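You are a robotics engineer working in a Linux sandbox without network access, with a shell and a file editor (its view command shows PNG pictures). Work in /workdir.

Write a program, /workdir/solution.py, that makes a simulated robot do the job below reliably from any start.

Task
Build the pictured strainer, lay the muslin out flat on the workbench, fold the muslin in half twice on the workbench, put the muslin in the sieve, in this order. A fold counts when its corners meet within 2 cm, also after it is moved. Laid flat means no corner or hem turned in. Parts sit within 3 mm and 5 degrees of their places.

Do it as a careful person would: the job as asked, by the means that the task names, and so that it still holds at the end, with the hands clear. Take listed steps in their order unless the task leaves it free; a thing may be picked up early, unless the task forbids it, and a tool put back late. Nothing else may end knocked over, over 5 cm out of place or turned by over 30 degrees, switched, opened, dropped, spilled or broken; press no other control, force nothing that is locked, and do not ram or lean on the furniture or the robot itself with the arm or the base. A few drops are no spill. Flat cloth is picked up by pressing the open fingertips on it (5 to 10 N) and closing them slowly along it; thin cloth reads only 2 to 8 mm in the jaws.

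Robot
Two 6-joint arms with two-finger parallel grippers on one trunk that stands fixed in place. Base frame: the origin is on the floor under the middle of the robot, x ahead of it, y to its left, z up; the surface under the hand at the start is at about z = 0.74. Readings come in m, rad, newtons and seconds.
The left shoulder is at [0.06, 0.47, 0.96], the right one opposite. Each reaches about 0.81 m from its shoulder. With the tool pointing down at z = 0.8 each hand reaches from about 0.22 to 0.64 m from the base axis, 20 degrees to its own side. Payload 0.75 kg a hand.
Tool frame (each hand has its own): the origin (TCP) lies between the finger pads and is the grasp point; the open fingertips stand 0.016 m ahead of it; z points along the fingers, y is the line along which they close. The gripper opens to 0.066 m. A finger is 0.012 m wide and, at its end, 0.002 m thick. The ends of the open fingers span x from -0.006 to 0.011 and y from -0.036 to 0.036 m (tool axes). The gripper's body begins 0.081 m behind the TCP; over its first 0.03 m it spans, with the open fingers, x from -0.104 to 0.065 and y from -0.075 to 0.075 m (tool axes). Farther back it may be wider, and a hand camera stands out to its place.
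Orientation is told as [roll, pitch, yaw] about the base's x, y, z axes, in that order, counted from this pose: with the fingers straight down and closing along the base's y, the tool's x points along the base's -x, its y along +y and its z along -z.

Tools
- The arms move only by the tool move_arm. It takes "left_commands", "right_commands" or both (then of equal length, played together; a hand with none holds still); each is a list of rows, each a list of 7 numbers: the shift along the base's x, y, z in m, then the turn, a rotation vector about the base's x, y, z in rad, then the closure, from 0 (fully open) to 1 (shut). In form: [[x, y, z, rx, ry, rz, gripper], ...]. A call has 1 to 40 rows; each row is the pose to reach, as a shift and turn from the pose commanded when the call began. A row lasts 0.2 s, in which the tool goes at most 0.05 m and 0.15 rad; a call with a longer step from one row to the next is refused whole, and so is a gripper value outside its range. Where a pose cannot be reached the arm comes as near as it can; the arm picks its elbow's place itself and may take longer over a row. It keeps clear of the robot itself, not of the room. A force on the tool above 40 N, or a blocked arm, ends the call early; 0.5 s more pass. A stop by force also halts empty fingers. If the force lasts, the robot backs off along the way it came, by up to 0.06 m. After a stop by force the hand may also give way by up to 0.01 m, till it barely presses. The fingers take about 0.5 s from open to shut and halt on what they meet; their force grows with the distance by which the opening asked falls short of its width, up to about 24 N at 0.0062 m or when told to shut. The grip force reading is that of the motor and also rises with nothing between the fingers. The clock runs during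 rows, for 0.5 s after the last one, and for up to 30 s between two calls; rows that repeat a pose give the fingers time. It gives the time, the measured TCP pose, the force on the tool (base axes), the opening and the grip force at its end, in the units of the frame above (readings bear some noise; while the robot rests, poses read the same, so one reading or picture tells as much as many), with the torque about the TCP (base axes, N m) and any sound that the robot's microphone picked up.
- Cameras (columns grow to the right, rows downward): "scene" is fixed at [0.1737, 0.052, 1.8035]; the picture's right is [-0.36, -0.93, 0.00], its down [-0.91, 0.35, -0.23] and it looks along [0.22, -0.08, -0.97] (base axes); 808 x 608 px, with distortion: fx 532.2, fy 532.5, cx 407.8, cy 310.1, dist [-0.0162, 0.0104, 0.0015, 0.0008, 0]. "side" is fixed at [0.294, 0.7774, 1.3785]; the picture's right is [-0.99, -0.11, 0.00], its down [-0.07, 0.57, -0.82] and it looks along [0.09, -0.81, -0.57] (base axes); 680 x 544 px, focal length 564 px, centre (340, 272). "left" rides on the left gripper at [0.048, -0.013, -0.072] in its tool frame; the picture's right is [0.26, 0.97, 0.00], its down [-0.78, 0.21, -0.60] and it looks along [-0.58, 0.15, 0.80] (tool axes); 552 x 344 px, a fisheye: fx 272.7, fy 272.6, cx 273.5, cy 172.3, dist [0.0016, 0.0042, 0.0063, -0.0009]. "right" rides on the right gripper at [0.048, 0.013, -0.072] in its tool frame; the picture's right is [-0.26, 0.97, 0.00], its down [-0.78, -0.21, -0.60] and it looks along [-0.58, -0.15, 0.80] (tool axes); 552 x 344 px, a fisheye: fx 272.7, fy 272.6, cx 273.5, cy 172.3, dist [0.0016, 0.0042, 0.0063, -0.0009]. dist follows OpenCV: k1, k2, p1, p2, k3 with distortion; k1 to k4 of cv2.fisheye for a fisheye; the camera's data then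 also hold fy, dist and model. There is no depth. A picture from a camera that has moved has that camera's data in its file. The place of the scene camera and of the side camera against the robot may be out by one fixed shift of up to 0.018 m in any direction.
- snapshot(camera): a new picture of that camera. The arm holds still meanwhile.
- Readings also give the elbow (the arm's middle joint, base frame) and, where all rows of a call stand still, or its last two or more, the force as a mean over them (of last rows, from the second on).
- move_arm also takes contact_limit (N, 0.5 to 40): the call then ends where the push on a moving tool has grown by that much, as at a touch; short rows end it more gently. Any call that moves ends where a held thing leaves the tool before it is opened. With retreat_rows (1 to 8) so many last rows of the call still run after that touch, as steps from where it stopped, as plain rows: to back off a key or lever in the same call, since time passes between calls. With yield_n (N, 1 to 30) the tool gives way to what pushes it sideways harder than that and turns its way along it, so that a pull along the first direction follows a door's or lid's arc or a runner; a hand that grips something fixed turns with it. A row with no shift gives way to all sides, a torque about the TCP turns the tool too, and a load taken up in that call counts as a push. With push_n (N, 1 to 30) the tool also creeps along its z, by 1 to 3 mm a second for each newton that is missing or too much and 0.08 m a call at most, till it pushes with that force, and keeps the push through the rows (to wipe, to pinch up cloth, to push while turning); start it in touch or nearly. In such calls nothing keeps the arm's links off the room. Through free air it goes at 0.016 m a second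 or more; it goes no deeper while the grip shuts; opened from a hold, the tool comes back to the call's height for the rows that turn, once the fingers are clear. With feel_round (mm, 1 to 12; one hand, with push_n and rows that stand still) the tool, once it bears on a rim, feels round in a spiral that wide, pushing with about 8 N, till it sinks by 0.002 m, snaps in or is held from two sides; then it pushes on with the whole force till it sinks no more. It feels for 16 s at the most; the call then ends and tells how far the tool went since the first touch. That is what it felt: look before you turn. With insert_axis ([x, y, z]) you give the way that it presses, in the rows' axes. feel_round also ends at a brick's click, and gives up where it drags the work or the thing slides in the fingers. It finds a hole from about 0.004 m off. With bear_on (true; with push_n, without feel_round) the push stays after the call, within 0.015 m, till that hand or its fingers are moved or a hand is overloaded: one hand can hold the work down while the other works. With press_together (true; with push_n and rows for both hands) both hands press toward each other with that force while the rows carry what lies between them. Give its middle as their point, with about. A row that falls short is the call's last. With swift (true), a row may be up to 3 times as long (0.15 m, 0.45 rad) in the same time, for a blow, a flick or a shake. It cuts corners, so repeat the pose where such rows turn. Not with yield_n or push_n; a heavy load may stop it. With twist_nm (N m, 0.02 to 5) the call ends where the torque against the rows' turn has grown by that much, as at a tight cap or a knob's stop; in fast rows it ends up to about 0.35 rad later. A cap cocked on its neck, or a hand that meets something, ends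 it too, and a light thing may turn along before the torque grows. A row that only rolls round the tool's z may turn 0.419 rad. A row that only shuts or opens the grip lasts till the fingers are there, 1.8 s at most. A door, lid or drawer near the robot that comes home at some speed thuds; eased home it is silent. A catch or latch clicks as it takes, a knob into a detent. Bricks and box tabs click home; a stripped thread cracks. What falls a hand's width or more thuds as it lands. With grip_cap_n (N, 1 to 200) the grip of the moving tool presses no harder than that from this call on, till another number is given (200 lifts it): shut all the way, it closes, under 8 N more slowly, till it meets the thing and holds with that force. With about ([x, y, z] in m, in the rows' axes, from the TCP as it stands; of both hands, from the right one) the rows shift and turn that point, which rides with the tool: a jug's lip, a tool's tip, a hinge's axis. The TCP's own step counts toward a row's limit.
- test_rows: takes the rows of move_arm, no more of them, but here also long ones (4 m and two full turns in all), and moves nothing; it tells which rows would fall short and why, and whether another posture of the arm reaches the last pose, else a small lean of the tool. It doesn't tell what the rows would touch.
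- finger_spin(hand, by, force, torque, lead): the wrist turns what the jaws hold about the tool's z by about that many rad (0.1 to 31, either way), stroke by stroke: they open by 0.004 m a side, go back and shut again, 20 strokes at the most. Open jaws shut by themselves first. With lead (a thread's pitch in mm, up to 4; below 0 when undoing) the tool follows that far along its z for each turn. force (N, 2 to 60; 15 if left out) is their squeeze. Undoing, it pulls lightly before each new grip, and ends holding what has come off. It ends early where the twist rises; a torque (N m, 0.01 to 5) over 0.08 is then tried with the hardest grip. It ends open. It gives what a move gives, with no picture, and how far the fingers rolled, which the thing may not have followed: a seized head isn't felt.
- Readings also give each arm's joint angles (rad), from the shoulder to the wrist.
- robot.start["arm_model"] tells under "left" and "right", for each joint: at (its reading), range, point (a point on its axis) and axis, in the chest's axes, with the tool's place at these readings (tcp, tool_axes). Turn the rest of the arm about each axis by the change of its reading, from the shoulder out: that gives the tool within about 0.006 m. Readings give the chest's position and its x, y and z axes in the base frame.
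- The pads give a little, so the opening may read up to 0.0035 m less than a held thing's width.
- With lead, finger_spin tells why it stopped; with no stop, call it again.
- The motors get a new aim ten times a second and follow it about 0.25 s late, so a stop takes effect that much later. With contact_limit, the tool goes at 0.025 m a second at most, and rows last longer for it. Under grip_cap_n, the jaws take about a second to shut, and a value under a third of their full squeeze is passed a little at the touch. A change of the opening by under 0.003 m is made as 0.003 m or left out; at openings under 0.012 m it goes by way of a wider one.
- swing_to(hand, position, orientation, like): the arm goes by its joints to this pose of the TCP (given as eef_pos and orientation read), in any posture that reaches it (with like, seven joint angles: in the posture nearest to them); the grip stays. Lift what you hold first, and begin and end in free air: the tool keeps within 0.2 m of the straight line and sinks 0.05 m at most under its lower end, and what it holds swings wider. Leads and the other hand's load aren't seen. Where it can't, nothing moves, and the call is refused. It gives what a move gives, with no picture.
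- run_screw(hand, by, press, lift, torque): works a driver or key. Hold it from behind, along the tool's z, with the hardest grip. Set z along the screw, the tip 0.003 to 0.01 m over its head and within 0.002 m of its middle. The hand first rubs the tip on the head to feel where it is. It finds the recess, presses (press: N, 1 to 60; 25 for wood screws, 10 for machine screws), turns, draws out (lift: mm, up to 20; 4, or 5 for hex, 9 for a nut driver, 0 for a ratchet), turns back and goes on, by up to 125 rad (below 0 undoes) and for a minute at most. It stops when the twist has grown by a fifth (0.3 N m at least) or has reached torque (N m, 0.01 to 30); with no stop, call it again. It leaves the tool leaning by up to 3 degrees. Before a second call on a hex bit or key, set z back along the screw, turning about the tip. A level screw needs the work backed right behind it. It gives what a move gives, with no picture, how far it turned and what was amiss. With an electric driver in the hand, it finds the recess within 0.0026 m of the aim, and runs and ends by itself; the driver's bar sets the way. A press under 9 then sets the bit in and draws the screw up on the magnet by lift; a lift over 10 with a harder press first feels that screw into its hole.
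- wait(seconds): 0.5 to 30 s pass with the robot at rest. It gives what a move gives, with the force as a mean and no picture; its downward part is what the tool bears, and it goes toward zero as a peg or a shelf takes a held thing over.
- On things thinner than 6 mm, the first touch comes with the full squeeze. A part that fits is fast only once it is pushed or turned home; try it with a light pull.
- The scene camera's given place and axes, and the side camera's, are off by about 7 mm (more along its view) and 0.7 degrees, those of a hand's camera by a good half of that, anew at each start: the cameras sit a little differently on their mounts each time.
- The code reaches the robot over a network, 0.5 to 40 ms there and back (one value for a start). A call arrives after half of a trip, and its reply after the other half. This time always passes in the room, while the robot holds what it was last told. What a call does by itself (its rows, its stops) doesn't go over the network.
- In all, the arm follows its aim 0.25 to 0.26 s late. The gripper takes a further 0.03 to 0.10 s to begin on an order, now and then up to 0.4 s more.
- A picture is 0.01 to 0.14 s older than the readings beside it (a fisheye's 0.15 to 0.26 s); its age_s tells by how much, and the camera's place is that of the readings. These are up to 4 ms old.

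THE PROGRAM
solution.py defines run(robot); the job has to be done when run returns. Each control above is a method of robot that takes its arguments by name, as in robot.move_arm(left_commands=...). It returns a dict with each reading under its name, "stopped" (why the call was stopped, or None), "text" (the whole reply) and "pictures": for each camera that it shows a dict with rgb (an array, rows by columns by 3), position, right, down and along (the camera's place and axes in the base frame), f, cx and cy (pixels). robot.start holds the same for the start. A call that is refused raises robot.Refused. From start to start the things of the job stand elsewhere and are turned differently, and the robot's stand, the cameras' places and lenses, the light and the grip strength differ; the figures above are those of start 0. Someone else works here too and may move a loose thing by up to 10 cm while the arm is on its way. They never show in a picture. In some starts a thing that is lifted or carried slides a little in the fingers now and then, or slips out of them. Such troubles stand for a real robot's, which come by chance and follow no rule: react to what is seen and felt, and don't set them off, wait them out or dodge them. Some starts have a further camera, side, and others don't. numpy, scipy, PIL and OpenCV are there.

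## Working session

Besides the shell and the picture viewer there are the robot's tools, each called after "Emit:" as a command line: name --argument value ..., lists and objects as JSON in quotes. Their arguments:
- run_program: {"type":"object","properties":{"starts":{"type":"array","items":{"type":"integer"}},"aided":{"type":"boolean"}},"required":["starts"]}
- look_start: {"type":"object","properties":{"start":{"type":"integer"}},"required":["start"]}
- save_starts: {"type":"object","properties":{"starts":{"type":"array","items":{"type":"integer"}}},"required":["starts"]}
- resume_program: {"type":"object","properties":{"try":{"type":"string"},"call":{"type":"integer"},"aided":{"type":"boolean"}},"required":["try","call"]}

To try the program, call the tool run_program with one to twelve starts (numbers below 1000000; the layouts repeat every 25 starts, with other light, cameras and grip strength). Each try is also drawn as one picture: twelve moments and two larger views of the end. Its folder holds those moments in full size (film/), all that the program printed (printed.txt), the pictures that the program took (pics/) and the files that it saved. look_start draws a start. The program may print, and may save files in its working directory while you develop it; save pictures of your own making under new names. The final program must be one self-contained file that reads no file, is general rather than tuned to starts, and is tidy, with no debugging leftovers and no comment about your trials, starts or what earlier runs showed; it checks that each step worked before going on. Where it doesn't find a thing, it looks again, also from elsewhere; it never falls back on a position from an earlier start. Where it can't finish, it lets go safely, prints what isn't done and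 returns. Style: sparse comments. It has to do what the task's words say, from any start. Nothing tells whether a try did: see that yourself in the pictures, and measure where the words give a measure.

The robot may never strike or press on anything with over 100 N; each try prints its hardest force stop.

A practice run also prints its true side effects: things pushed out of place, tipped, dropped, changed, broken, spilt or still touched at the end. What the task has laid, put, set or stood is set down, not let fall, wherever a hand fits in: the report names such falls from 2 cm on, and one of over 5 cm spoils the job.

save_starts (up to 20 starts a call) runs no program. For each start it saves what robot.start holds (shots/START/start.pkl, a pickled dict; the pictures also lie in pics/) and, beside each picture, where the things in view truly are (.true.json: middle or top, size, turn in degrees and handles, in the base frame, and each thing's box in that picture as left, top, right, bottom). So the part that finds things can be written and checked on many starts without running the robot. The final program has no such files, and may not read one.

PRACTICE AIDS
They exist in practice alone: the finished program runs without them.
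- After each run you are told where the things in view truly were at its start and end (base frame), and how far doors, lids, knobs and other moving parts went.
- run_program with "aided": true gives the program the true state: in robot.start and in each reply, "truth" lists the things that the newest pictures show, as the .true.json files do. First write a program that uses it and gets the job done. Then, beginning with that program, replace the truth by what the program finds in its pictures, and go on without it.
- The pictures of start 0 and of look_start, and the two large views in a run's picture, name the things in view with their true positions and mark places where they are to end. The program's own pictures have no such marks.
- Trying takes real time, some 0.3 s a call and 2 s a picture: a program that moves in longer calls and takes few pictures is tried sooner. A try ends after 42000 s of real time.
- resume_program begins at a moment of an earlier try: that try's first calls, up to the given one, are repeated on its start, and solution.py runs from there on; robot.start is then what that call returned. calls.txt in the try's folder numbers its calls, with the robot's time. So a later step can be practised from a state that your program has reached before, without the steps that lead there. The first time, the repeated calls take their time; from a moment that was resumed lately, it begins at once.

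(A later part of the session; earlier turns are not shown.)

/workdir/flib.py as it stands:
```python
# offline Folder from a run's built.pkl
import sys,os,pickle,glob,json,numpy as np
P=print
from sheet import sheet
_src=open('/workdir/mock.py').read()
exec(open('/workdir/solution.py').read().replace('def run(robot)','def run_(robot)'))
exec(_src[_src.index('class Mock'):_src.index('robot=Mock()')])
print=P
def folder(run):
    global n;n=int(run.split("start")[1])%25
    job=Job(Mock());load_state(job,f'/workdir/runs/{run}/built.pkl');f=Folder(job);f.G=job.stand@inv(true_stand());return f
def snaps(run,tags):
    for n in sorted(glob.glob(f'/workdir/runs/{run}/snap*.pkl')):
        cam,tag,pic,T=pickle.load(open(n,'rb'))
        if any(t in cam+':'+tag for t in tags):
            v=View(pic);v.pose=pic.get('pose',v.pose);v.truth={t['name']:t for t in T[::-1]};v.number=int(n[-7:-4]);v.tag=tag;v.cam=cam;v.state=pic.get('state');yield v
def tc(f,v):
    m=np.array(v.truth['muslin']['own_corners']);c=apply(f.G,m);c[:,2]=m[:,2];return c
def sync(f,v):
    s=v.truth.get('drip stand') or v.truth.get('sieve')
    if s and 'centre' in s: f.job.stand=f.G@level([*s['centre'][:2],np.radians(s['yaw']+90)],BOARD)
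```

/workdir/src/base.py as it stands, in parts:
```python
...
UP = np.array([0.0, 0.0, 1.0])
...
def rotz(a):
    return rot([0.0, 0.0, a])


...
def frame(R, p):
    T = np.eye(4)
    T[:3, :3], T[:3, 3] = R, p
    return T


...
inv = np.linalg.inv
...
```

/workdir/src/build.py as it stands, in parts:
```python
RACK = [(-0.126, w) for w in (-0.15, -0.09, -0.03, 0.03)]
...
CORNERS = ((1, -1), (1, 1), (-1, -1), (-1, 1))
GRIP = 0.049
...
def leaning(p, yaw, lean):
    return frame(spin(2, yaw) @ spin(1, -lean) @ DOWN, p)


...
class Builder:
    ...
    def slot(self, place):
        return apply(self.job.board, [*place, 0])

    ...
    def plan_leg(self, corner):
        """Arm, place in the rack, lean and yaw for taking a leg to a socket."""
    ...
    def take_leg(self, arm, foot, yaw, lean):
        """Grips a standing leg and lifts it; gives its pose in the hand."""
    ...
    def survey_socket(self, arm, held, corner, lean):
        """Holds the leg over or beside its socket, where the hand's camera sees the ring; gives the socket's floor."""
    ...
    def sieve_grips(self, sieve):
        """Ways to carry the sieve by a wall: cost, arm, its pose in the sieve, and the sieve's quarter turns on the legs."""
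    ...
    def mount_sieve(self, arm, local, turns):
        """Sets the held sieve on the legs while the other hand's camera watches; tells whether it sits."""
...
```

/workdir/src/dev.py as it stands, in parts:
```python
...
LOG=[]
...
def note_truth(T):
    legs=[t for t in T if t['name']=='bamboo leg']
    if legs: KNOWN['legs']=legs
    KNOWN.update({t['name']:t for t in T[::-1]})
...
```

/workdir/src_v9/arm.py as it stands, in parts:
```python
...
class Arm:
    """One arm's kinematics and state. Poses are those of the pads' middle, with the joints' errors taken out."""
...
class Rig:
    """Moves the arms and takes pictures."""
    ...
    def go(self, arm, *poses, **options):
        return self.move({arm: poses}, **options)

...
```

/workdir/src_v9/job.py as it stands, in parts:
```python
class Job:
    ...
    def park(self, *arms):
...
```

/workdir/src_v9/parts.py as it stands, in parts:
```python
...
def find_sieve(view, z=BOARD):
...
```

```bash
cd /workdir && cat src/base.py src/parts.py
```

```text
import copy
import itertools
import re

import cv2
import numpy as np
from scipy import ndimage, optimize
from scipy.spatial.transform import Rotation

BENCH = 0.74
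TIP = 0.016
GAPE = 0.066
UP = np.array([0.0, 0.0, 1.0])
DOWN = np.diag([-1.0, 1.0, -1.0])


class Failure(Exception):
    pass


def unit(v):
    v = np.asarray(v, float)
    return v / np.maximum(np.linalg.norm(v, axis=-1, keepdims=True), 1e-12)


def norm(v):
    return np.linalg.norm(v, axis=-1)


def rot(v):
    return Rotation.from_rotvec(v).as_matrix()


def rotvec(R):
    return Rotation.from_matrix(R).as_rotvec()


def rotz(a):
    return rot([0.0, 0.0, a])


def wrap(a, period=2 * np.pi):
    return (a + period / 2) % period - period / 2


def heading(v):
    return np.arctan2(v[1], v[0])


def toward(a):
    return np.array([np.cos(a), np.sin(a)])


def at(xy, z):
    xy = np.asarray(xy, float)
    return np.concatenate([xy[..., :2], np.broadcast_to(z, xy.shape[:-1])[..., None]], -1)


def frame(R, p):
    T = np.eye(4)
    T[:3, :3], T[:3, 3] = R, p
    return T


def apply(T, points):
    return np.asarray(points, float) @ T[:3, :3].T + T[:3, 3]


inv = np.linalg.inv


class View:
    """A picture with its lens and its camera's pose."""

    def __init__(self, data):
        self.rgb = np.ascontiguousarray(data['rgb'])
        self.h, self.w = self.rgb.shape[:2]
        axes = np.array([data['right'], data['down'], data['along']], float).T
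        self.pose = frame(Rotation.from_matrix(axes).as_matrix(), data['position'])
        self.f = np.array([data['f'], data.get('fy', data['f'])], float)
        self.c = np.array([data['cx'], data['cy']], float)
        self.fisheye = data.get('model') == 'fisheye'
        self.dist = np.asarray(data.get('dist', np.zeros(5)), float)

    @property
    def eye(self):
        return self.pose[:3, 3]

    def _bend(self, xy):
        k1, k2, p1, p2, k3 = self.dist
        x, y = xy[..., 0], xy[..., 1]
        r2 = np.minimum(x * x + y * y, 2.0)
        g = 1 + r2 * (k1 + r2 * (k2 + r2 * k3))
        return np.stack([x * g + 2 * p1 * x * y + p2 * (r2 + 2 * x * x),
                         y * g + p1 * (r2 + 2 * y * y) + 2 * p2 * x * y], -1)

    def _gain(self, angle):
        a, k = angle * angle, self.dist
        return 1 + a * (k[0] + a * (k[1] + a * (k[2] + a * k[3])))

    def lens(self, q):
        if self.fisheye:
            r = np.maximum(np.hypot(q[..., 0], q[..., 1]), 1e-9)
            angle = np.minimum(np.arctan2(r, q[..., 2]), 1.6)
            xy = q[..., :2] * (angle * self._gain(angle) / r)[..., None]
        else:
            xy = self._bend(q[..., :2] / np.maximum(q[..., 2:], 1e-3))
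        return xy * self.f + self.c

    def project(self, points):
        return self.lens((np.asarray(points, float) - self.eye) @ self.pose[:3, :3])

    def rays(self, pixels):
        seen = (np.asarray(pixels, float) - self.c) / self.f
        if self.fisheye:
            r = np.maximum(norm(seen), 1e-9)
            angle = r
            for _ in range(6):
                angle = r / self._gain(angle)
            q = np.concatenate([seen * (np.sin(angle) / r)[..., None], np.cos(angle)[..., None]], -1)
        else:
            xy = seen
            for _ in range(6):
                xy = xy + seen - self._bend(xy)
            q = unit(at(xy, 1.0))
        return q @ self.pose[:3, :3].T

    def ground(self, pixels, z):
        d = self.rays(pixels)
        return self.eye + d * ((z - self.eye[2]) / np.minimum(d[..., 2], -1e-3))[..., None]

    def inside(self, pixels, margin=2):
        u, v = pixels[..., 0], pixels[..., 1]
        return (u > margin) & (v > margin) & (u < self.w - 1 - margin) & (v < self.h - 1 - margin)


def sample(image, pixels, border=cv2.BORDER_REPLICATE):
    """Bilinear values of an image at a 2-d array of pixels."""
    pixels = np.asarray(pixels, np.float32)
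    return cv2.remap(image, pixels, None, cv2.INTER_LINEAR, borderMode=border)


class Plan:
    """A raster over a level plane; rows run along -x and columns along -y."""

    def __init__(self, low, high, step):
        self.high, self.step = np.asarray(high, float), step
        self.shape = tuple(np.round((self.high - low) / step).astype(int))

    def world(self, cells):
        return self.high - np.asarray(cells, float)[..., ::-1] * self.step

    def cell(self, xy):
        return ((self.high - np.asarray(xy, float)[..., :2]) / self.step)[..., ::-1]

    def grid(self):
        return self.world(np.stack(np.meshgrid(np.arange(self.shape[1]), np.arange(self.shape[0])), -1))

    def draw(self, view, z, image=None):
        image = view.rgb if image is None else image
        return sample(image, view.project(at(self.grid(), z)), cv2.BORDER_CONSTANT)


BOARD = BENCH + 0.008
SOCKET, SOCKET_TOP = 0.0884, 0.0293
SOCKET_FLOOR = 0.006
LEG, LEG_BODY, LEG_RADIUS = 0.125, 0.1073, 0.01
SIEVE, SIEVE_TALL, SIEVE_WALL, MESH = 0.1052, 0.048, 0.009, 0.024
FIXED = (0, 1)
ROOM = Plan([0.16, -0.8], [0.84, 0.8], 0.004)


def level(x, z=0.0):
    return frame(rotz(x[2]), [x[0], x[1], z])


def flat(T):
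    return np.array([T[0, 3], T[1, 3], heading(T[:, 0])])


def stand_outline():
    hole, ring = circle([SOCKET, SOCKET, SOCKET_TOP], 0.0105, RISE), circle([SOCKET, SOCKET, SOCKET_TOP], 0.0168, RISE)
    ring.out *= -1
    rings = [o.moved(quarter(k)) for k in range(4) for o in (hole, ring)]
    return Outline.join(rings + [square(0.1061, 0.0046, RISE, 0.035, 16), square(0.0702, 0.0463, RIDGE, 0.022, 16)])


def board_outline():
    u, w, z = 0.156, 0.2365, 0.0102
    rack = [[-0.1465, 0.058, z], [-0.1465, -0.178, z], [-0.1065, -0.178, z], [-0.1065, 0.058, z]]
    return Outline.join([line([-u, -w, 0], [-u, w, 0], [-1, 0, 0], STEP, 30), line([-u, -w, 0], [u, -w, 0], [0, -1, 0], STEP, 24),
                         line([u, -w, 0], [u, 0, 0], [1, 0, 0], STEP, 16), line([-u, w, 0], [0.07 - u, w, 0], [0, 1, 0], STEP, 12),
                         line(rack[0], rack[1], [-1, 0, 0], RISE, 20), line(rack[1], rack[2], [0, -1, 0], RISE, 5),
                         line(rack[2], rack[3], [1, 0, 0], RISE, 20), line(rack[3], rack[0], [0, 1, 0], RISE, 5)])


def sieve_outline(eye):
    """Edges of a sieve that stands on the origin, as seen from an eye."""
    parts, inner = [], SIEVE - SIEVE_WALL
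    for k in range(4):
        out = apply(inv(quarter(k)), eye)[0]
        edges = [(SIEVE, SIEVE_TALL), (inner, SIEVE_TALL)] + [(SIEVE - 0.001, 0.0)] * int(out > SIEVE + 0.04)
        edges += [(inner, MESH)] * int(out < inner - 0.08)
        parts += [line([half, 0.005 - half, z], [half, half - 0.005, z], [1, 0, 0], STEP, 30).moved(quarter(k)) for half, z in edges]
    return Outline.join(parts)


def leg_outline(eye, buried=0.0):
    """Edges of a leg that stands on the origin, as seen from an eye: its sides, its top and its foot."""
    lines = []
    for radius, low, high, n in ((LEG_RADIUS, buried + 0.003, 0.058, 22), (LEG_RADIUS, 0.072, 0.103, 20), (0.005, 0.109, 0.117, 8)):
        for s in (-1, 1):
            out = at(toward(heading(eye) + s * np.arccos(min(radius / norm(eye[:2]), 1))), 0.0)
            lines.append(line(radius * out + low * UP, radius * out + high * UP, out, STEP, n))
    top, foot = circle(LEG_BODY * UP, LEG_RADIUS, STEP, 48), circle(np.zeros(3), LEG_RADIUS, RISE, 64)
    foot.out *= -1
    top = top[top.out[:, :2] @ unit(eye[:2]) > (-0.6 if eye[2] > LEG_BODY + 0.02 else 0.2)]
    return Outline.join(lines[:4]), Outline.join([top, *lines[4:]]), foot[(foot.out[:, :2] @ unit(eye[:2]) < -0.35) & (buried == 0)]


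def legs_outline(eye):
    """Sides of the four legs in a stand on the origin."""
    feet = [quarter(k) @ frame(np.eye(3), [SOCKET, SOCKET, SOCKET_FLOOR]) for k in range(4)]
    return Outline.join([leg_outline(apply(inv(T), eye), 0.04)[0].moved(T) for T in feet])


def node_shift(view, leg, span):
    """How far along a leg its node, which is at half its length, shows from where it is expected."""
    shifts = np.arange(-span - 0.003, span + 0.003, 0.0003)
    arc = LEG_RADIUS * toward(heading(apply(inv(leg), view.eye)) + np.linspace(-0.7, 0.7, 29)).T
    skin = at(np.broadcast_to(arc, (len(shifts), *arc.shape)), LEG / 2 + shifts[:, None])
    grey = sample(shade(view), view.project(apply(leg, skin))).mean(-1)
    detail = ndimage.gaussian_filter(grey, (0.7, 2.5)) - ndimage.gaussian_filter(grey, (3, 2.5))
    return shifts[10 + np.argmax(ndimage.gaussian_filter1d(np.mean(detail ** 2, 1), 3)[10:-10])]


def fit_leg(view, leg, pivot, shift, slide, tilt, buried=0.0):
    """A leg's pose near a guess, searched by shifts, slides along its axis and tilts about a point on it; and the share seen."""
    hidden, mid, top = fingers(view), frame(np.eye(3), pivot * UP), frame(np.eye(3), LEG_BODY * UP)

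    def edges():
        return leg_outline(apply(inv(leg), view.eye), buried)

    def scan(outline, moves):
        score = sweep(view, inv(view.pose) @ leg @ np.array(moves), outline, hidden)
        return leg @ moves[np.argmax(score - 0.015 * np.abs(np.linspace(-1, 1, len(moves))))]

    grid = [(shift[0], 0.001), (shift[1], 0.001), FIXED, (tilt[0], 0.02), (tilt[1], 0.02), FIXED]
    sigma = [0.005, 0.005, 1e-4, tilt[0] + 0.01, tilt[1] + 0.01, 1e-4]
    leg = settle_on(view, edges()[0].moved(inv(mid)), leg @ mid, sigma, grid, hidden, (5, 3, 2))[0] @ inv(mid)
    if apply(inv(leg), view.eye)[2] > LEG + 0.04:
        leg = scan(edges()[1], [frame(np.eye(3), d * UP) for d in np.arange(-slide, slide, 0.0003)])
    else:
        leg = leg @ frame(np.eye(3), node_shift(view, leg, slide) * UP)
    if not buried:
        axis = unit(np.cross(UP, apply(inv(leg), view.eye)))
        leg = scan(edges()[2], [top @ nudge([0, 0, 0, *(a * axis)]) @ inv(top) for a in np.arange(-0.07, 0.07, 0.002)])
    T, seen = settle_on(view, Outline.join(edges()).moved(inv(mid)), leg @ mid, [0.002] * 3 + [0.02, 0.02, 1e-4], [FIXED] * 6, hidden, (3, 2))
    return T @ inv(mid), seen


def cover(view, points, mask=None):
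    """Adds the hull of some points to a mask."""
    mask = np.zeros((view.h, view.w), np.uint8) if mask is None else mask
    hull = cv2.convexHull(np.clip(view.project(points), -3000, 3000).astype(np.int32))
    cv2.fillConvexPoly(mask, hull, 1)
    cv2.polylines(mask, [hull], True, 1, 5)
    return mask


def leg_hull(T):
    return apply(T, np.vstack([circle(z * UP, LEG_RADIUS + 0.001, STEP, 12).points for z in (0, 0.06, LEG)]))


def settle_on(view, outline, T, sigma, grid, hidden=None, reaches=(4, 3, 2)):
    """Pose of an outline near T, and the share of its edges in view that agree. The search starts from a grid of nudges."""
    axes = [np.arange(-span, span + 1e-9, step) for span, step in grid]
    x = np.stack(np.meshgrid(*axes), -1).reshape(-1, 6)
    poses = np.tile(np.eye(4), (len(x), 1, 1))
    poses[:, :3, :3], poses[:, :3, 3] = rot(x[:, 3:]), x[:, :3]
    base = inv(view.pose) @ T
    best = x[np.argmax(sweep(view, base @ poses, outline[::2], hidden))]
    x, _, found = refine([(view, outline, hidden, lambda x: base @ nudge(x))], best, sigma, reaches)
    px, _, visible = trace(view, base @ nudge(x), outline)
    if hidden is not None:
        visible &= sample(hidden, px[None])[0] == 0
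    return T @ nudge(x), len(found[0][0]) / max(visible.sum(), 0.25 * len(outline))


STAND_EDGES, BOARD_EDGES = stand_outline(), board_outline()


def tints(view):
    """Redness, blueness and brightness of each pixel, counted from those of the green bench."""
    if not hasattr(view, 'tint'):
        log = np.log(cv2.GaussianBlur(view.rgb.astype(np.float32), (0, 0), 0.8) + 8)
        t = np.dstack([log[..., 0] - log[..., 1], log[..., 2] - log[..., 1], log[..., 1]])
        green = t[(t[..., 0] + t[..., 1] < -0.17) & (t[..., 0] < -0.05) & (t[..., 1] < 0.05) & (t[..., 2] > 4.0)]
        green = green if len(green) > 500 else np.float32([[-0.2, -0.14, 5.0]])
        view.tint = t - np.median(green[green[:, 0] < np.percentile(green[:, 0], 5) + 0.13], 0)
    return view.tint


def ramp(value, low, high):
    return np.clip((value - low) / (high - low), 0, 1)


def disc_mean(image, inner, outer):
    n = int(outer / ROOM.step) + 1
    r = np.hypot(*np.mgrid[-n:n + 1, -n:n + 1]) * ROOM.step
    kernel = ((r >= inner) & (r <= outer)).astype(np.float32)
    return cv2.filter2D(image.astype(np.float32), -1, kernel / kernel.sum(), borderType=cv2.BORDER_CONSTANT)


def peak(score):
    return ROOM.world(np.unravel_index(np.argmax(score), score.shape)[::-1])


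def locate(view, outline, guess, z, span, turn, hidden=None, step=0.003):
    """Level pose of an outline near a guess, and the share of its edges that were seen."""
    shifts, turns = np.arange(-span, span + 1e-6, step), np.arange(-turn, turn + 1e-6, step * 10)
    grid = np.stack(np.meshgrid(shifts, shifts, turns), -1).reshape(-1, 3) + guess
    poses = np.tile(frame(np.eye(3), z * UP), (len(grid), 1, 1))
    poses[:, :3, :3], poses[:, :2, 3] = rot(grid[:, 2:] * UP), grid[:, :2]
    eye = inv(view.pose)
    best = grid[np.argmax(sweep(view, eye @ poses, outline[::3], hidden))]
    x, _, found = refine([(view, outline, hidden, lambda x: eye @ level(best + x, z))], np.zeros(3), [0.01, 0.01, 0.1], (3, 2, 2))
    return level(best + x, z), len(found[0][0]) / len(outline)


def upright(T):
    """The same square with its axes nearest to the robot's."""
    x = flat(T)
    return level([x[0], x[1], wrap(x[2], np.pi / 2)], T[2, 3])


def find_stand(view):
    a, b, _ = ROOM.draw(view, BOARD + 0.03, tints(view)).transpose(2, 0, 1)
    steel = ramp(a, 0.05, 0.1) * ramp(a, 0.3, 0.24) * ramp(b, -0.05, 0.02)
    wood = ramp(a, 0.24, 0.3) * ramp(b, -0.5, -0.35)
    guess = peak(disc_mean(steel, 0, 0.06) * disc_mean(wood, 0.085, 0.12))
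    T, seen = locate(view, STAND_EDGES, [*guess, 0], BOARD, 0.021, np.pi / 4)
    return upright(T), seen


def find_sieve(view, z=BOARD):
    a, b, _ = ROOM.draw(view, z + 0.035, tints(view)).transpose(2, 0, 1)
    straw = ramp(a, 0.22, 0.3) * ramp(b, -0.22, -0.32) * ramp(b, -0.85, -0.7)
    guess = peak(disc_mean(straw, 0, 0.11) - 0.5 * disc_mean(straw, 0.14, 0.16))
    T = level([*guess, 0], z)
    for span, turn in ((0.021, np.pi / 4), (0.012, 0.06)):
        T, seen = locate(view, sieve_outline(apply(inv(T), view.eye)), flat(T), z, span, turn, step=span / 7)
    return upright(T), seen
```

```bash
cd /workdir && ./mk.sh src/dev.py src/exp28.py && cat > smokeb.py <<'EOF'
from flib import *
import random,traceback,collections
os.makedirs('/tmp/mock_start0',exist_ok=True);os.chdir('/tmp/mock_start0')
run=sys.argv[1];f=folder(run);pool=collections.defaultdict(list)
for v in snaps(run,[':']): pool[v.cam,v.tag].append(v);pool[v.cam,None].append(v)
cnt=collections.Counter()
def look(self,arm=None,tag=''):
    cam=arm.name if arm else 'scene';tag=tag or sys._getframe(1).f_code.co_name
    L=pool[cam,tag] or pool[cam,None];v=L[cnt[cam,tag]%len(L)];cnt[cam,tag]+=1;LOG.append(1)
    if isinstance(v.truth,dict): v.truth=list(v.truth.values())
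    note_truth(v.truth);return v
Rig.look=look
job=f.job;b=Builder(job);job.park()
def T(name,fn):
    try: r=fn();P(name,'ok',type(r).__name__);return r
    except Failure as e: P(name,'Failure',e)
    except Exception: traceback.print_exc()
arm,place,lean,yaw=b.plan_leg(CORNERS[0])
for p in RACK[:3]: T('take',lambda:b.take_leg(arm,b.slot(p)+[.004,0,0],yaw,lean))
g=leaning(b.slot(place)+GRIP*UP,yaw,lean);job.rig.go(arm,g);held=inv(g)@frame(rotz(yaw),b.slot(place));b.racked.remove(place)
T('survey',lambda:b.survey_socket(arm,held,CORNERS[0],lean))
b.racked=[];b.planted=list(CORNERS[:3]);job.rig.go(arm,g)
T('survey',lambda:b.survey_socket(arm,held,CORNERS[3],lean))
b.planted=list(CORNERS)
T('take_sieve',b.take_sieve)
sieve,seen=find_sieve(pool['scene','take_sieve'][0])
cost,arm,local,turns=min(b.sieve_grips(sieve),key=lambda w:w[0])
_read=Arm.read
def read(self,r): _read(self,r);self.width=.008
Arm.read=read
T('mount',lambda:b.mount_sieve(arm,local,turns))
EOF
time python3 smokeb.py 057_start25 2>&1 | grep -v "^  watch" | tail -30
```

```text
take ok NoneType
take ok NoneType
take ok NoneType
survey ok ndarray
survey ok NoneType
take_sieve ok NoneType
mount ok bool
real	0m6.457s
user	0m6.412s
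sys	0m0.238s
```

Emit:
run_program --starts '[25,26,27,30,34,35,38,40,41,43,46,47]' --aided true

```text
start 25: the program ran to its end; ended at 642 s after 401 calls; force stops 0; side effects: none; picture: runs/058_start25/film.png
truly, at the start (base frame, m): bamboo leg middle [0.314, 0.178, 0.81], turned 91.0 degrees; bamboo leg middle [0.315, 0.118, 0.81], turned 91.0 degrees; bamboo leg middle [0.317, 0.058, 0.81], turned 91.0 degrees; bamboo leg middle [0.318, -0.002, 0.81], turned 91.0 degrees; sieve middle [0.529, 0.282, 0.772], turned -100.0 degrees; muslin middle [0.435, -0.242, 0.758], its own corners [[0.53, -0.269, 0.742], [0.497, -0.192, 0.741], [0.368, -0.155, 0.742], [0.414, -0.341, 0.741]], 26% lying open; workbench top [0.593, -0.23, 0.74], turned 91.0 degrees; sieve top [0.529, 0.282, 0.772], turned 80.0 degrees; parts board middle [0.44, 0.151, 0.75], turned -89.0 degrees; drip stand middle [0.478, 0.032, 0.771], turned -89.0 degrees; basket middle [0.384, -0.605, 0.765], turned -89.0 degrees
truly, at the end (base frame, m): bamboo leg middle [0.613, 0.178, 0.816], turned 103.0 degrees; bamboo leg middle [0.437, 0.179, 0.816], turned 97.0 degrees; bamboo leg middle [0.437, 0.003, 0.816], turned 78.0 degrees; bamboo leg middle [0.613, 0.002, 0.816], turned 68.0 degrees; sieve middle [0.525, 0.091, 0.883], turned -90.0 degrees; muslin middle [0.388, -0.229, 0.756], its own corners [[0.286, -0.13, 0.742], [0.358, -0.324, 0.751], [0.454, -0.208, 0.741], [0.39, -0.297, 0.748]], 24% lying open; workbench top [0.593, -0.23, 0.74], turned 91.0 degrees; sieve top [0.525, 0.091, 0.883], turned 90.0 degrees; basket middle [0.384, -0.605, 0.765], turned -89.0 degrees; steel platter middle [0.559, -0.601, 0.752], turned -89.0 degrees; parts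 board middle [0.44, 0.151, 0.75], turned -89.0 degrees; small balance middle [0.501, -0.817, 0.772], turned -89.0 degrees; drip stand middle [0.525, 0.09, 0.771], turned -90.0 degrees; yellow key middle [0.425, -0.869, 0.773], slid to -0.0 (shut 0.0, open 0.002)
truly, parts that move: yellow key slides from 0 (shut) to 2 (open) mm: -0 at the start, -0 to -0 on the way, -0 at the end

start 26: the program ran to its end; ended at 620 s after 397 calls; force stops 0; side effects: none; picture: runs/058_start26/film.png
truly, at the start (base frame, m): bamboo leg middle [0.395, 0.148, 0.81], turned 85.0 degrees; bamboo leg middle [0.391, 0.088, 0.81], turned 85.0 degrees; bamboo leg middle [0.386, 0.028, 0.81], turned 85.0 degrees; bamboo leg middle [0.381, -0.032, 0.81], turned 85.0 degrees; sieve middle [0.58, 0.251, 0.772], turned -92.0 degrees; muslin middle [0.426, -0.311, 0.761], its own corners [[0.517, -0.313, 0.748], [0.454, -0.26, 0.741], [0.347, -0.268, 0.742], [0.426, -0.421, 0.747]], 22% lying open; workbench top [0.63, -0.288, 0.74], turned 85.0 degrees; sieve top [0.58, 0.251, 0.772], turned 88.0 degrees; drip stand middle [0.543, -0.015, 0.771], turned -95.0 degrees; parts board middle [0.518, 0.108, 0.75], turned -95.0 degrees; basket middle [0.382, -0.639, 0.765], turned -95.0 degrees; steel platter middle [0.556, -0.653, 0.752], turned -95.0 degrees
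truly, at the end (base frame, m): bamboo leg middle [0.69, 0.12, 0.816], turned 138.0 degrees; bamboo leg middle [0.514, 0.133, 0.816], turned 89.0 degrees; bamboo leg middle [0.501, -0.042, 0.816], turned 70.0 degrees; bamboo leg middle [0.676, -0.056, 0.816], turned 63.0 degrees; sieve middle [0.596, 0.038, 0.883], turned -94.0 degrees; muslin middle [0.449, -0.28, 0.742], its own corners [[0.319, -0.411, 0.756], [0.561, -0.405, 0.741], [0.57, -0.146, 0.761], [0.311, -0.158, 0.749]], 92% lying open; workbench top [0.63, -0.288, 0.74], turned 85.0 degrees; sieve top [0.596, 0.038, 0.883], turned 86.0 degrees; basket middle [0.382, -0.639, 0.765], turned -95.0 degrees; parts board middle [0.518, 0.108, 0.75], turned -95.0 degrees; steel platter middle [0.556, -0.653, 0.752], turned -95.0 degrees; drip stand middle [0.595, 0.039, 0.771], turned -95.0 degrees; small balance middle [0.476, -0.862, 0.772], turned -95.0 degrees; yellow key middle [0.395, -0.906, 0.773], slid to -0.0 (shut 0.0, open 0.002)
truly, parts that move: yellow key slides from 0 (shut) to 2 (open) mm: -0 at the start, -0 to -0 on the way, -0 at the end

start 27: the program ran to its end; ended at 444 s after 327 calls; force stops 0; side effects: none; picture: runs/058_start27/film.png
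truly, at the start (base frame, m): bamboo leg middle [0.392, 0.387, 0.81], turned 87.0 degrees; bamboo leg middle [0.389, 0.327, 0.81], turned 87.0 degrees; bamboo leg middle [0.385, 0.267, 0.81], turned 87.0 degrees; bamboo leg middle [0.382, 0.207, 0.81], turned 87.0 degrees; sieve middle [0.557, 0.467, 0.772], turned -93.0 degrees; muslin middle [0.46, -0.065, 0.761], its own corners [[0.55, -0.058, 0.748], [0.495, -0.015, 0.741], [0.384, -0.01, 0.741], [0.458, -0.168, 0.741]], 22% lying open; workbench top [0.637, -0.043, 0.74], turned 87.0 degrees; sieve top [0.557, 0.467, 0.772], turned 87.0 degrees; drip stand middle [0.543, 0.228, 0.771], turned -93.0 degrees; parts board middle [0.515, 0.35, 0.75], turned -93.0 degrees; basket middle [0.397, -0.4, 0.765], turned -93.0 degrees
truly, at the end (base frame, m): bamboo leg middle [0.621, 0.137, 0.816], turned 126.0 degrees; bamboo leg middle [0.632, 0.313, 0.816], turned 119.0 degrees; bamboo leg middle [0.445, 0.148, 0.816], turned 91.0 degrees; bamboo leg middle [0.457, 0.324, 0.816], turned 105.0 degrees; sieve middle [0.539, 0.231, 0.883], turned -94.0 degrees; muslin middle [0.347, -0.061, 0.745], its own corners [[0.265, -0.008, 0.74], [0.294, 0.004, 0.747], [0.284, -0.01, 0.739], [0.272, -0.018, 0.741]], 27% lying open; workbench top [0.637, -0.043, 0.74], turned 87.0 degrees; sieve top [0.539, 0.231, 0.883], turned 86.0 degrees; basket middle [0.397, -0.4, 0.765], turned -93.0 degrees; steel platter middle [0.572, -0.41, 0.752], turned -93.0 degrees; parts board middle [0.515, 0.35, 0.75], turned -93.0 degrees; drip stand middle [0.539, 0.231, 0.771], turned -94.0 degrees; small balance middle [0.496, -0.621, 0.772], turned -93.0 degrees; yellow key middle [0.416, -0.666, 0.773], slid to -0.0 (shut 0.0,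 open 0.002)
truly, parts that move: yellow key slides from 0 (shut) to 2 (open) mm: -0 at the start, -0 to -0 on the way, -0 at the end

start 30: the program ran to its end; ended at 447 s after 332 calls; force stops 3, the hardest at 51 N; side effects: none; picture: runs/058_start30/film.png
truly, at the start (base frame, m): bamboo leg middle [0.338, 0.324, 0.81], turned 89.0 degrees; bamboo leg middle [0.336, 0.264, 0.81], turned 89.0 degrees; bamboo leg middle [0.335, 0.204, 0.81], turned 89.0 degrees; bamboo leg middle [0.334, 0.144, 0.81], turned 89.0 degrees; sieve middle [0.551, 0.4, 0.772], turned 178.0 degrees; muslin middle [0.461, -0.12, 0.76], its own corners [[0.552, -0.113, 0.741], [0.5, -0.052, 0.741], [0.399, -0.062, 0.741], [0.477, -0.2, 0.741]], 21% lying open; workbench top [0.599, -0.096, 0.74], turned 89.0 degrees; sieve top [0.551, 0.4, 0.772], turned -2.0 degrees; drip stand middle [0.495, 0.171, 0.771], turned -91.0 degrees; parts board middle [0.462, 0.292, 0.75], turned -91.0 degrees; basket middle [0.374, -0.462, 0.765], turned -91.0 degrees
truly, at the end (base frame, m): bamboo leg middle [0.576, 0.085, 0.816], turned 139.0 degrees; bamboo leg middle [0.578, 0.261, 0.816], turned 115.0 degrees; bamboo leg middle [0.4, 0.086, 0.816], turned 49.0 degrees; bamboo leg middle [0.402, 0.262, 0.816], turned 108.0 degrees; sieve middle [0.489, 0.173, 0.883], turned 179.0 degrees; muslin middle [0.318, -0.059, 0.744], its own corners [[0.24, -0.01, 0.75], [0.247, -0.019, 0.74], [0.245, -0.015, 0.744], [0.249, -0.012, 0.753]], 27% lying open; workbench top [0.599, -0.096, 0.74], turned 89.0 degrees; sieve top [0.489, 0.173, 0.883], turned 89.0 degrees; basket middle [0.374, -0.462, 0.765], turned -91.0 degrees; parts board middle [0.462, 0.292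, 0.75], turned -91.0 degrees; steel platter middle [0.549, -0.465, 0.752], turned -91.0 degrees; drip stand middle [0.489, 0.173, 0.771], turned -91.0 degrees; small balance middle [0.482, -0.679, 0.772], turned -91.0 degrees; yellow key middle [0.403, -0.727, 0.773], slid to -0.0 (shut 0.0, open 0.002)
truly, parts that move: yellow key slides from 0 (shut) to 2 (open) mm: -0 at the start, -0 to -0 on the way, -0 at the end

start 34: the program ran to its end; ended at 634 s after 429 calls; force stops 0; side effects: none; picture: runs/058_start34/film.png
truly, at the start (base frame, m): bamboo leg middle [0.329, 0.134, 0.81], turned 85.0 degrees; bamboo leg middle [0.324, 0.074, 0.81], turned 85.0 degrees; bamboo leg middle [0.318, 0.014, 0.81], turned 85.0 degrees; bamboo leg middle [0.313, -0.046, 0.81], turned 85.0 degrees; sieve middle [0.579, 0.204, 0.772], turned -97.0 degrees; muslin middle [0.324, -0.352, 0.758], its own corners [[0.412, -0.332, 0.745], [0.351, -0.282, 0.741], [0.24, -0.344, 0.743], [0.33, -0.441, 0.74]], 21% lying open; workbench top [0.559, -0.304, 0.74], turned 85.0 degrees; sieve top [0.579, 0.204, 0.772], turned 83.0 degrees; drip stand middle [0.475, -0.031, 0.771], turned -95.0 degrees; parts board middle [0.451, 0.092, 0.75], turned -95.0 degrees; basket middle [0.306, -0.653, 0.765], turned -95.0 degrees; steel platter middle [0.481, -0.669, 0.752], turned -95.0 degrees
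truly, at the end (base frame, m): bamboo leg middle [0.449, 0.117, 0.816], turned 89.0 degrees; bamboo leg middle [0.433, -0.058, 0.816], turned 71.0 degrees; bamboo leg middle [0.608, -0.074, 0.816], turned 62.0 degrees; sieve middle [0.529, 0.021, 0.883], turned -95.0 degrees; muslin middle [0.331, -0.277, 0.746], its own corners [[0.45, -0.41, 0.75], [0.447, -0.148, 0.763], [0.213, -0.178, 0.74], [0.24, -0.387, 0.764]], 74% lying open; workbench top [0.559, -0.304, 0.74], turned 85.0 degrees; sieve top [0.529, 0.021, 0.883], turned 85.0 degrees; parts board middle [0.451, 0.092, 0.75], turned -95.0 degrees; drip stand middle [0.529, 0.022, 0.771], turned -95.0 degrees
truly, parts that move: yellow key slides from 0 (shut) to 2 (open) mm: -0 at the start, -0 to -0 on the way, -0 at the end

start 35: the program ran to its end; ended at 440 s after 331 calls; force stops 0; side effects: none; picture: runs/058_start35/film.png
truly, at the start (base frame, m): bamboo leg middle [0.309, 0.25, 0.81], turned 92.0 degrees; bamboo leg middle [0.311, 0.19, 0.81], turned 92.0 degrees; bamboo leg middle [0.313, 0.13, 0.81], turned 92.0 degrees; bamboo leg middle [0.315, 0.07, 0.81], turned 92.0 degrees; sieve middle [0.451, 0.341, 0.772], turned -172.0 degrees; muslin middle [0.468, -0.16, 0.757], its own corners [[0.566, -0.152, 0.741], [0.506, -0.091, 0.741], [0.41, -0.083, 0.742], [0.453, -0.269, 0.743]], 27% lying open; workbench top [0.592, -0.156, 0.74], turned 92.0 degrees; sieve top [0.451, 0.341, 0.772], turned 8.0 degrees; parts board middle [0.435, 0.224, 0.75], turned -88.0 degrees; drip stand middle [0.474, 0.105, 0.771], turned -88.0 degrees
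truly, at the end (base frame, m): bamboo leg middle [0.563, 0.02, 0.816], turned 149.0 degrees; bamboo leg middle [0.556, 0.196, 0.816], turned 113.0 degrees; bamboo leg middle [0.38, 0.188, 0.816], turned 103.0 degrees; bamboo leg middle [0.388, 0.013, 0.816], turned 85.0 degrees; sieve middle [0.472, 0.104, 0.883], turned -177.0 degrees; muslin middle [0.464, 0.107, 0.888], its own corners [[0.42, 0.147, 0.903], [0.432, 0.168, 0.903], [0.416, 0.174, 0.897], [0.418, 0.161, 0.886]], 25% lying open; workbench top [0.592, -0.156, 0.74], turned 92.0 degrees; sieve top [0.472, 0.104, 0.883], turned 93.0 degrees; basket middle [0.387, -0.533, 0.765], turned -88.0 degrees; parts board middle [0.435, 0.223, 0.75], turned -88.0 degrees; steel platter middle [0.562, -0.527, 0.752], turned -88.0 degrees; drip stand middle [0.472, 0.104, 0.771], turned -87.0 degrees; small balance middle [0.506, -0.744, 0.772], turned -88.0 degrees; yellow key middle [0.43, -0.797, 0.773], slid to -0.0 (shut 0.0, open 0.002)
truly, parts that move: yellow key slides from 0 (shut) to 2 (open) mm: -0 at the start, -0 to -0 on the way, -0 at the end

start 38: the program ran to its end; ended at 475 s after 347 calls; force stops 0; side effects: none; picture: runs/058_start38/film.png
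truly, at the start (base frame, m): bamboo leg middle [0.296, 0.266, 0.81], turned 97.0 degrees; bamboo leg middle [0.303, 0.206, 0.81], turned 97.0 degrees; bamboo leg middle [0.31, 0.147, 0.81], turned 97.0 degrees; bamboo leg middle [0.317, 0.087, 0.81], turned 97.0 degrees; sieve middle [0.535, 0.38, 0.772], turned 8.0 degrees; muslin middle [0.517, -0.193, 0.76], its own corners [[0.613, -0.18, 0.748], [0.549, -0.131, 0.741], [0.449, -0.156, 0.741], [0.525, -0.291, 0.741]], 21% lying open; workbench top [0.611, -0.116, 0.74], turned 97.0 degrees; sieve top [0.535, 0.38, 0.772], turned -172.0 degrees; drip stand middle [0.472, 0.135, 0.771], turned -83.0 degrees; parts board middle [0.424, 0.25, 0.75], turned -83.0 degrees; leaflet middle [0.817, 0.154, 0.873], turned -83.0 degrees
truly, at the end (base frame, m): bamboo leg middle [0.563, 0.061, 0.816], turned 156.0 degrees; bamboo leg middle [0.544, 0.235, 0.816], turned 106.0 degrees; bamboo leg middle [0.388, 0.041, 0.816], turned 74.0 degrees; bamboo leg middle [0.369, 0.216, 0.816], turned 124.0 degrees; sieve middle [0.466, 0.139, 0.883], turned 6.0 degrees; muslin middle [0.463, 0.136, 0.888], its own corners [[0.37, 0.147, 0.887], [0.384, 0.182, 0.899], [0.386, 0.179, 0.884], [0.386, 0.163, 0.884]], 28% lying open; workbench top [0.611, -0.116, 0.74], turned 97.0 degrees; sieve top [0.466, 0.139, 0.883], turned 96.0 degrees; basket middle [0.435, -0.508, 0.765], turned -83.0 degrees; parts board middle [0.424, 0.251, 0.75], turned -84.0 degrees; steel platter middle [0.609, -0.488, 0.752], turned -83.0 degrees; drip stand middle [0.466, 0.138, 0.771], turned -84.0 degrees; small balance middle [0.571, -0.709, 0.772], turned -83.0 degrees; yellow key middle [0.499, -0.768, 0.773], slid to -0.0 (shut 0.0, open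 0.002)
truly, parts that move: yellow key slides from 0 (shut) to 2 (open) mm: -0 at the start, -0 to -0 on the way, -0 at the end

start 40: the program ran to its end; ended at 636 s after 411 calls; force stops 0; side effects: none; picture: runs/058_start40/film.png
truly, at the start (base frame, m): bamboo leg middle [0.337, 0.137, 0.81], turned 93.0 degrees; bamboo leg middle [0.34, 0.077, 0.81], turned 93.0 degrees; bamboo leg middle [0.343, 0.018, 0.81], turned 93.0 degrees; bamboo leg middle [0.345, -0.042, 0.81], turned 93.0 degrees; sieve middle [0.522, 0.253, 0.772], turned 98.0 degrees; muslin middle [0.522, -0.311, 0.764], its own corners [[0.613, -0.333, 0.741], [0.562, -0.274, 0.741], [0.469, -0.23, 0.785], [0.526, -0.384, 0.741]], 23% lying open; workbench top [0.624, -0.265, 0.74], turned 93.0 degrees; sieve top [0.522, 0.253, 0.772], turned -82.0 degrees; parts board middle [0.463, 0.113, 0.75], turned -87.0 degrees; drip stand middle [0.504, -0.005, 0.771], turned -87.0 degrees
truly, at the end (base frame, m): bamboo leg middle [0.631, 0.14, 0.816], turned 161.0 degrees; bamboo leg middle [0.455, 0.13, 0.816], turned 101.0 degrees; bamboo leg middle [0.465, -0.045, 0.816], turned 86.0 degrees; bamboo leg middle [0.641, -0.036, 0.816], turned 72.0 degrees; sieve middle [0.549, 0.047, 0.883], turned 93.0 degrees; muslin middle [0.389, -0.252, 0.753], its own corners [[0.42, -0.187, 0.759], [0.307, -0.183, 0.754], [0.39, -0.218, 0.753], [0.432, -0.291, 0.752]], 31% lying open; workbench top [0.624, -0.265, 0.74], turned 93.0 degrees; sieve top [0.549, 0.047, 0.883], turned 93.0 degrees; basket middle [0.422, -0.645, 0.765], turned -87.0 degrees; parts board middle [0.464, 0.113, 0.75], turned -87.0 degrees; steel platter middle [0.597, -0.637, 0.752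], turned -87.0 degrees; drip stand middle [0.548, 0.047, 0.771], turned -87.0 degrees; small balance middle [0.543, -0.854, 0.772], turned -87.0 degrees; yellow key middle [0.468, -0.908, 0.773], slid to -0.0 (shut 0.0, open 0.002)
truly, parts that move: yellow key slides from 0 (shut) to 2 (open) mm: -0 at the start, -0 to -0 on the way, -0 at the end

start 41: the program ran to its end; ended at 620 s after 400 calls; force stops 0; side effects: none; picture: runs/058_start41/film.png
truly, at the start (base frame, m): bamboo leg middle [0.328, 0.351, 0.81], turned 93.0 degrees; bamboo leg middle [0.33, 0.291, 0.81], turned 93.0 degrees; bamboo leg middle [0.333, 0.231, 0.81], turned 93.0 degrees; bamboo leg middle [0.336, 0.171, 0.81], turned 93.0 degrees; sieve middle [0.512, 0.465, 0.772], turned -10.0 degrees; muslin middle [0.499, -0.123, 0.759], its own corners [[0.584, -0.092, 0.748], [0.516, -0.046, 0.741], [0.424, -0.097, 0.773], [0.525, -0.211, 0.74]], 21% lying open; workbench top [0.615, -0.052, 0.74], turned 93.0 degrees; sieve top [0.512, 0.465, 0.772], turned 170.0 degrees; drip stand middle [0.494, 0.208, 0.771], turned -87.0 degrees; parts board middle [0.454, 0.326, 0.75], turned -87.0 degrees; leaflet middle [0.778, 0.183, 0.873], turned -90.0 degrees; basket middle [0.412, -0.431, 0.765], turned -87.0 degrees
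truly, at the end (base frame, m): bamboo leg middle [0.585, 0.127, 0.816], turned 141.0 degrees; bamboo leg middle [0.576, 0.302, 0.816], turned 119.0 degrees; bamboo leg middle [0.409, 0.118, 0.816], turned 87.0 degrees; bamboo leg middle [0.4, 0.294, 0.816], turned 135.0 degrees; sieve middle [0.493, 0.21, 0.883], turned 3.0 degrees; muslin middle [0.366, -0.172, 0.745], its own corners [[0.508, -0.166, 0.741], [0.342, -0.304, 0.748], [0.462, -0.162, 0.741], [0.297, -0.005, 0.741]], 51% lying open; workbench top [0.615, -0.052, 0.74], turned 93.0 degrees; sieve top [0.493, 0.21, 0.883], turned 93.0 degrees; basket middle [0.412, -0.431, 0.765], turned -87.0 degrees; steel platter middle [0.587, -0.424, 0.752], turned -87.0 degrees; parts board middle [0.454, 0.326, 0.75], turned -88.0 degrees; drip stand middle [0.492, 0.21, 0.771], turned -87.0 degrees; small balance middle [0.533, -0.641, 0.772], turned -87.0 degrees; yellow key middle [0.458, -0.695, 0.773], slid to -0.0 (shut 0.0, open 0.002)
truly, parts that move: yellow key slides from 0 (shut) to 2 (open) mm: -0 at the start, -0 to -0 on the way, -0 at the end

start 43: the program ran to its end; ended at 470 s after 354 calls; force stops 0; side effects: muslin on the floor; picture: runs/058_start43/film.png
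truly, at the start (base frame, m): bamboo leg middle [0.305, 0.212, 0.81], turned 92.0 degrees; bamboo leg middle [0.308, 0.152, 0.81], turned 92.0 degrees; bamboo leg middle [0.311, 0.092, 0.81], turned 92.0 degrees; bamboo leg middle [0.313, 0.032, 0.81], turned 92.0 degrees; sieve middle [0.461, 0.309, 0.772], turned -88.0 degrees; muslin middle [0.503, -0.208, 0.759], its own corners [[0.592, -0.267, 0.741], [0.567, -0.175, 0.741], [0.454, -0.118, 0.742], [0.482, -0.303, 0.741]], 27% lying open; workbench top [0.592, -0.191, 0.74], turned 92.0 degrees; sieve top [0.461, 0.309, 0.772], turned 92.0 degrees; parts board middle [0.432, 0.188, 0.75], turned -88.0 degrees; drip stand middle [0.472, 0.069, 0.771], turned -88.0 degrees; basket middle [0.389, -0.57, 0.765], turned -88.0 degrees
truly, at the end (base frame, m): bamboo leg middle [0.606, 0.216, 0.816], turned 103.0 degrees; bamboo leg middle [0.433, 0.037, 0.816], turned 85.0 degrees; bamboo leg middle [0.43, 0.213, 0.816], turned 99.0 degrees; bamboo leg middle [0.609, 0.04, 0.816], turned 69.0 degrees; sieve middle [0.52, 0.127, 0.883], turned -89.0 degrees; muslin middle [0.156, -0.177, 0.038], its own corners [[0.023, -0.164, 0.048], [0.195, -0.301, 0.013], [0.243, -0.217, 0.002], [0.205, -0.144, 0.05]], 36% lying open; workbench top [0.592, -0.191, 0.74], turned 92.0 degrees; sieve top [0.52, 0.127, 0.883], turned 91.0 degrees; basket middle [0.389, -0.57, 0.765], turned -88.0 degrees; parts board middle [0.432, 0.188, 0.75], turned -88.0 degrees; steel platter middle [0.564, -0.562, 0.752], turned -88.0 degrees; drip stand middle [0.519, 0.127, 0.771], turned -89.0 degrees; small balance middle [0.511, -0.78, 0.772], turned -88.0 degrees; yellow key middle [0.435, -0.833, 0.773], slid to -0.0 (shut 0.0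, open 0.002)
truly, parts that move: yellow key slides from 0 (shut) to 2 (open) mm: -0 at the start, -0 to -0 on the way, -0 at the end

start 46: the program ran to its end; ended at 602 s after 424 calls; force stops 1, the hardest at 44 N; side effects: none; picture: runs/058_start46/film.png
truly, at the start (base frame, m): bamboo leg middle [0.302, 0.255, 0.81], turned 93.0 degrees; bamboo leg middle [0.305, 0.195, 0.81], turned 93.0 degrees; bamboo leg middle [0.308, 0.135, 0.81], turned 93.0 degrees; bamboo leg middle [0.311, 0.075, 0.81], turned 93.0 degrees; sieve middle [0.5, 0.386, 0.772], turned 174.0 degrees; muslin middle [0.452, -0.169, 0.762], its own corners [[0.538, -0.221, 0.745], [0.503, -0.106, 0.741], [0.405, -0.084, 0.743], [0.436, -0.254, 0.741]], 22% lying open; workbench top [0.591, -0.147, 0.74], turned 93.0 degrees; sieve top [0.5, 0.386, 0.772], turned -6.0 degrees; drip stand middle [0.469, 0.113, 0.771], turned -87.0 degrees; parts board middle [0.428, 0.231, 0.75], turned -87.0 degrees; basket middle [0.39, -0.527, 0.765], turned -87.0 degrees
truly, at the end (base frame, m): bamboo leg middle [0.522, -0.036, 0.816], turned 127.0 degrees; bamboo leg middle [0.352, 0.01, 0.816], turned 61.0 degrees; sieve middle [0.46, 0.072, 0.883], turned 165.0 degrees; muslin middle [0.358, -0.225, 0.746], its own corners [[0.461, -0.081, 0.745], [0.41, -0.302, 0.741], [0.348, -0.368, 0.755], [0.346, -0.135, 0.76]], 54% lying open; workbench top [0.591, -0.147, 0.74], turned 93.0 degrees; sieve top [0.46, 0.072, 0.883], turned 75.0 degrees; parts board middle [0.428, 0.231, 0.75], turned -87.0 degrees; drip stand middle [0.46, 0.072, 0.771], turned -105.0 degrees
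truly, parts that move: yellow key slides from 0 (shut) to 2 (open) mm: -0 at the start, -0 to -0 on the way, -0 at the end

start 47: the program ran to its end; ended at 538 s after 361 calls; force stops 0; side effects: none; picture: runs/058_start47/film.png
truly, at the start (base frame, m): bamboo leg middle [0.358, 0.191, 0.81], turned 84.0 degrees; bamboo leg middle [0.352, 0.132, 0.81], turned 84.0 degrees; bamboo leg middle [0.346, 0.072, 0.81], turned 84.0 degrees; bamboo leg middle [0.341, 0.012, 0.81], turned 84.0 degrees; sieve middle [0.584, 0.283, 0.772], turned 8.0 degrees; muslin middle [0.471, -0.278, 0.754], its own corners [[0.581, -0.273, 0.742], [0.529, -0.184, 0.741], [0.399, -0.197, 0.742], [0.409, -0.406, 0.741]], 36% lying open; workbench top [0.585, -0.248, 0.74], turned 84.0 degrees; sieve top [0.584, 0.283, 0.772], turned -172.0 degrees; drip stand middle [0.503, 0.027, 0.771], turned -96.0 degrees; parts board middle [0.48, 0.149, 0.75], turned -96.0 degrees; basket middle [0.331, -0.595, 0.765], turned -96.0 degrees
truly, at the end (base frame, m): bamboo leg middle [0.653, 0.159, 0.816], turned 138.0 degrees; bamboo leg middle [0.477, 0.172, 0.816], turned 90.0 degrees; bamboo leg middle [0.464, -0.003, 0.816], turned 71.0 degrees; bamboo leg middle [0.639, -0.016, 0.816], turned 64.0 degrees; sieve middle [0.558, 0.077, 0.883], turned -4.0 degrees; muslin middle [0.556, 0.082, 0.887], its own corners [[0.502, 0.148, 0.903], [0.498, 0.156, 0.895], [0.514, 0.138, 0.896], [0.499, 0.144, 0.884]], 27% lying open; workbench top [0.585, -0.248, 0.74], turned 84.0 degrees; sieve top [0.558, 0.077, 0.883], turned 86.0 degrees; basket middle [0.331, -0.595, 0.765], turned -96.0 degrees; parts board middle [0.48, 0.149, 0.75], turned -96.0 degrees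; steel platter middle [0.505, -0.612, 0.752], turned -96.0 degrees; small balance middle [0.422, -0.82, 0.772], turned -96.0 degrees; drip stand middle [0.558, 0.078, 0.771], turned -94.0 degrees; yellow key middle [0.339, -0.862, 0.773], slid to -0.0 (shut 0.0, open 0.002)
truly, parts that move: yellow key slides from 0 (shut) to 2 (open) mm: -0 at the start, -0 to -0 on the way, -0 at the end
```

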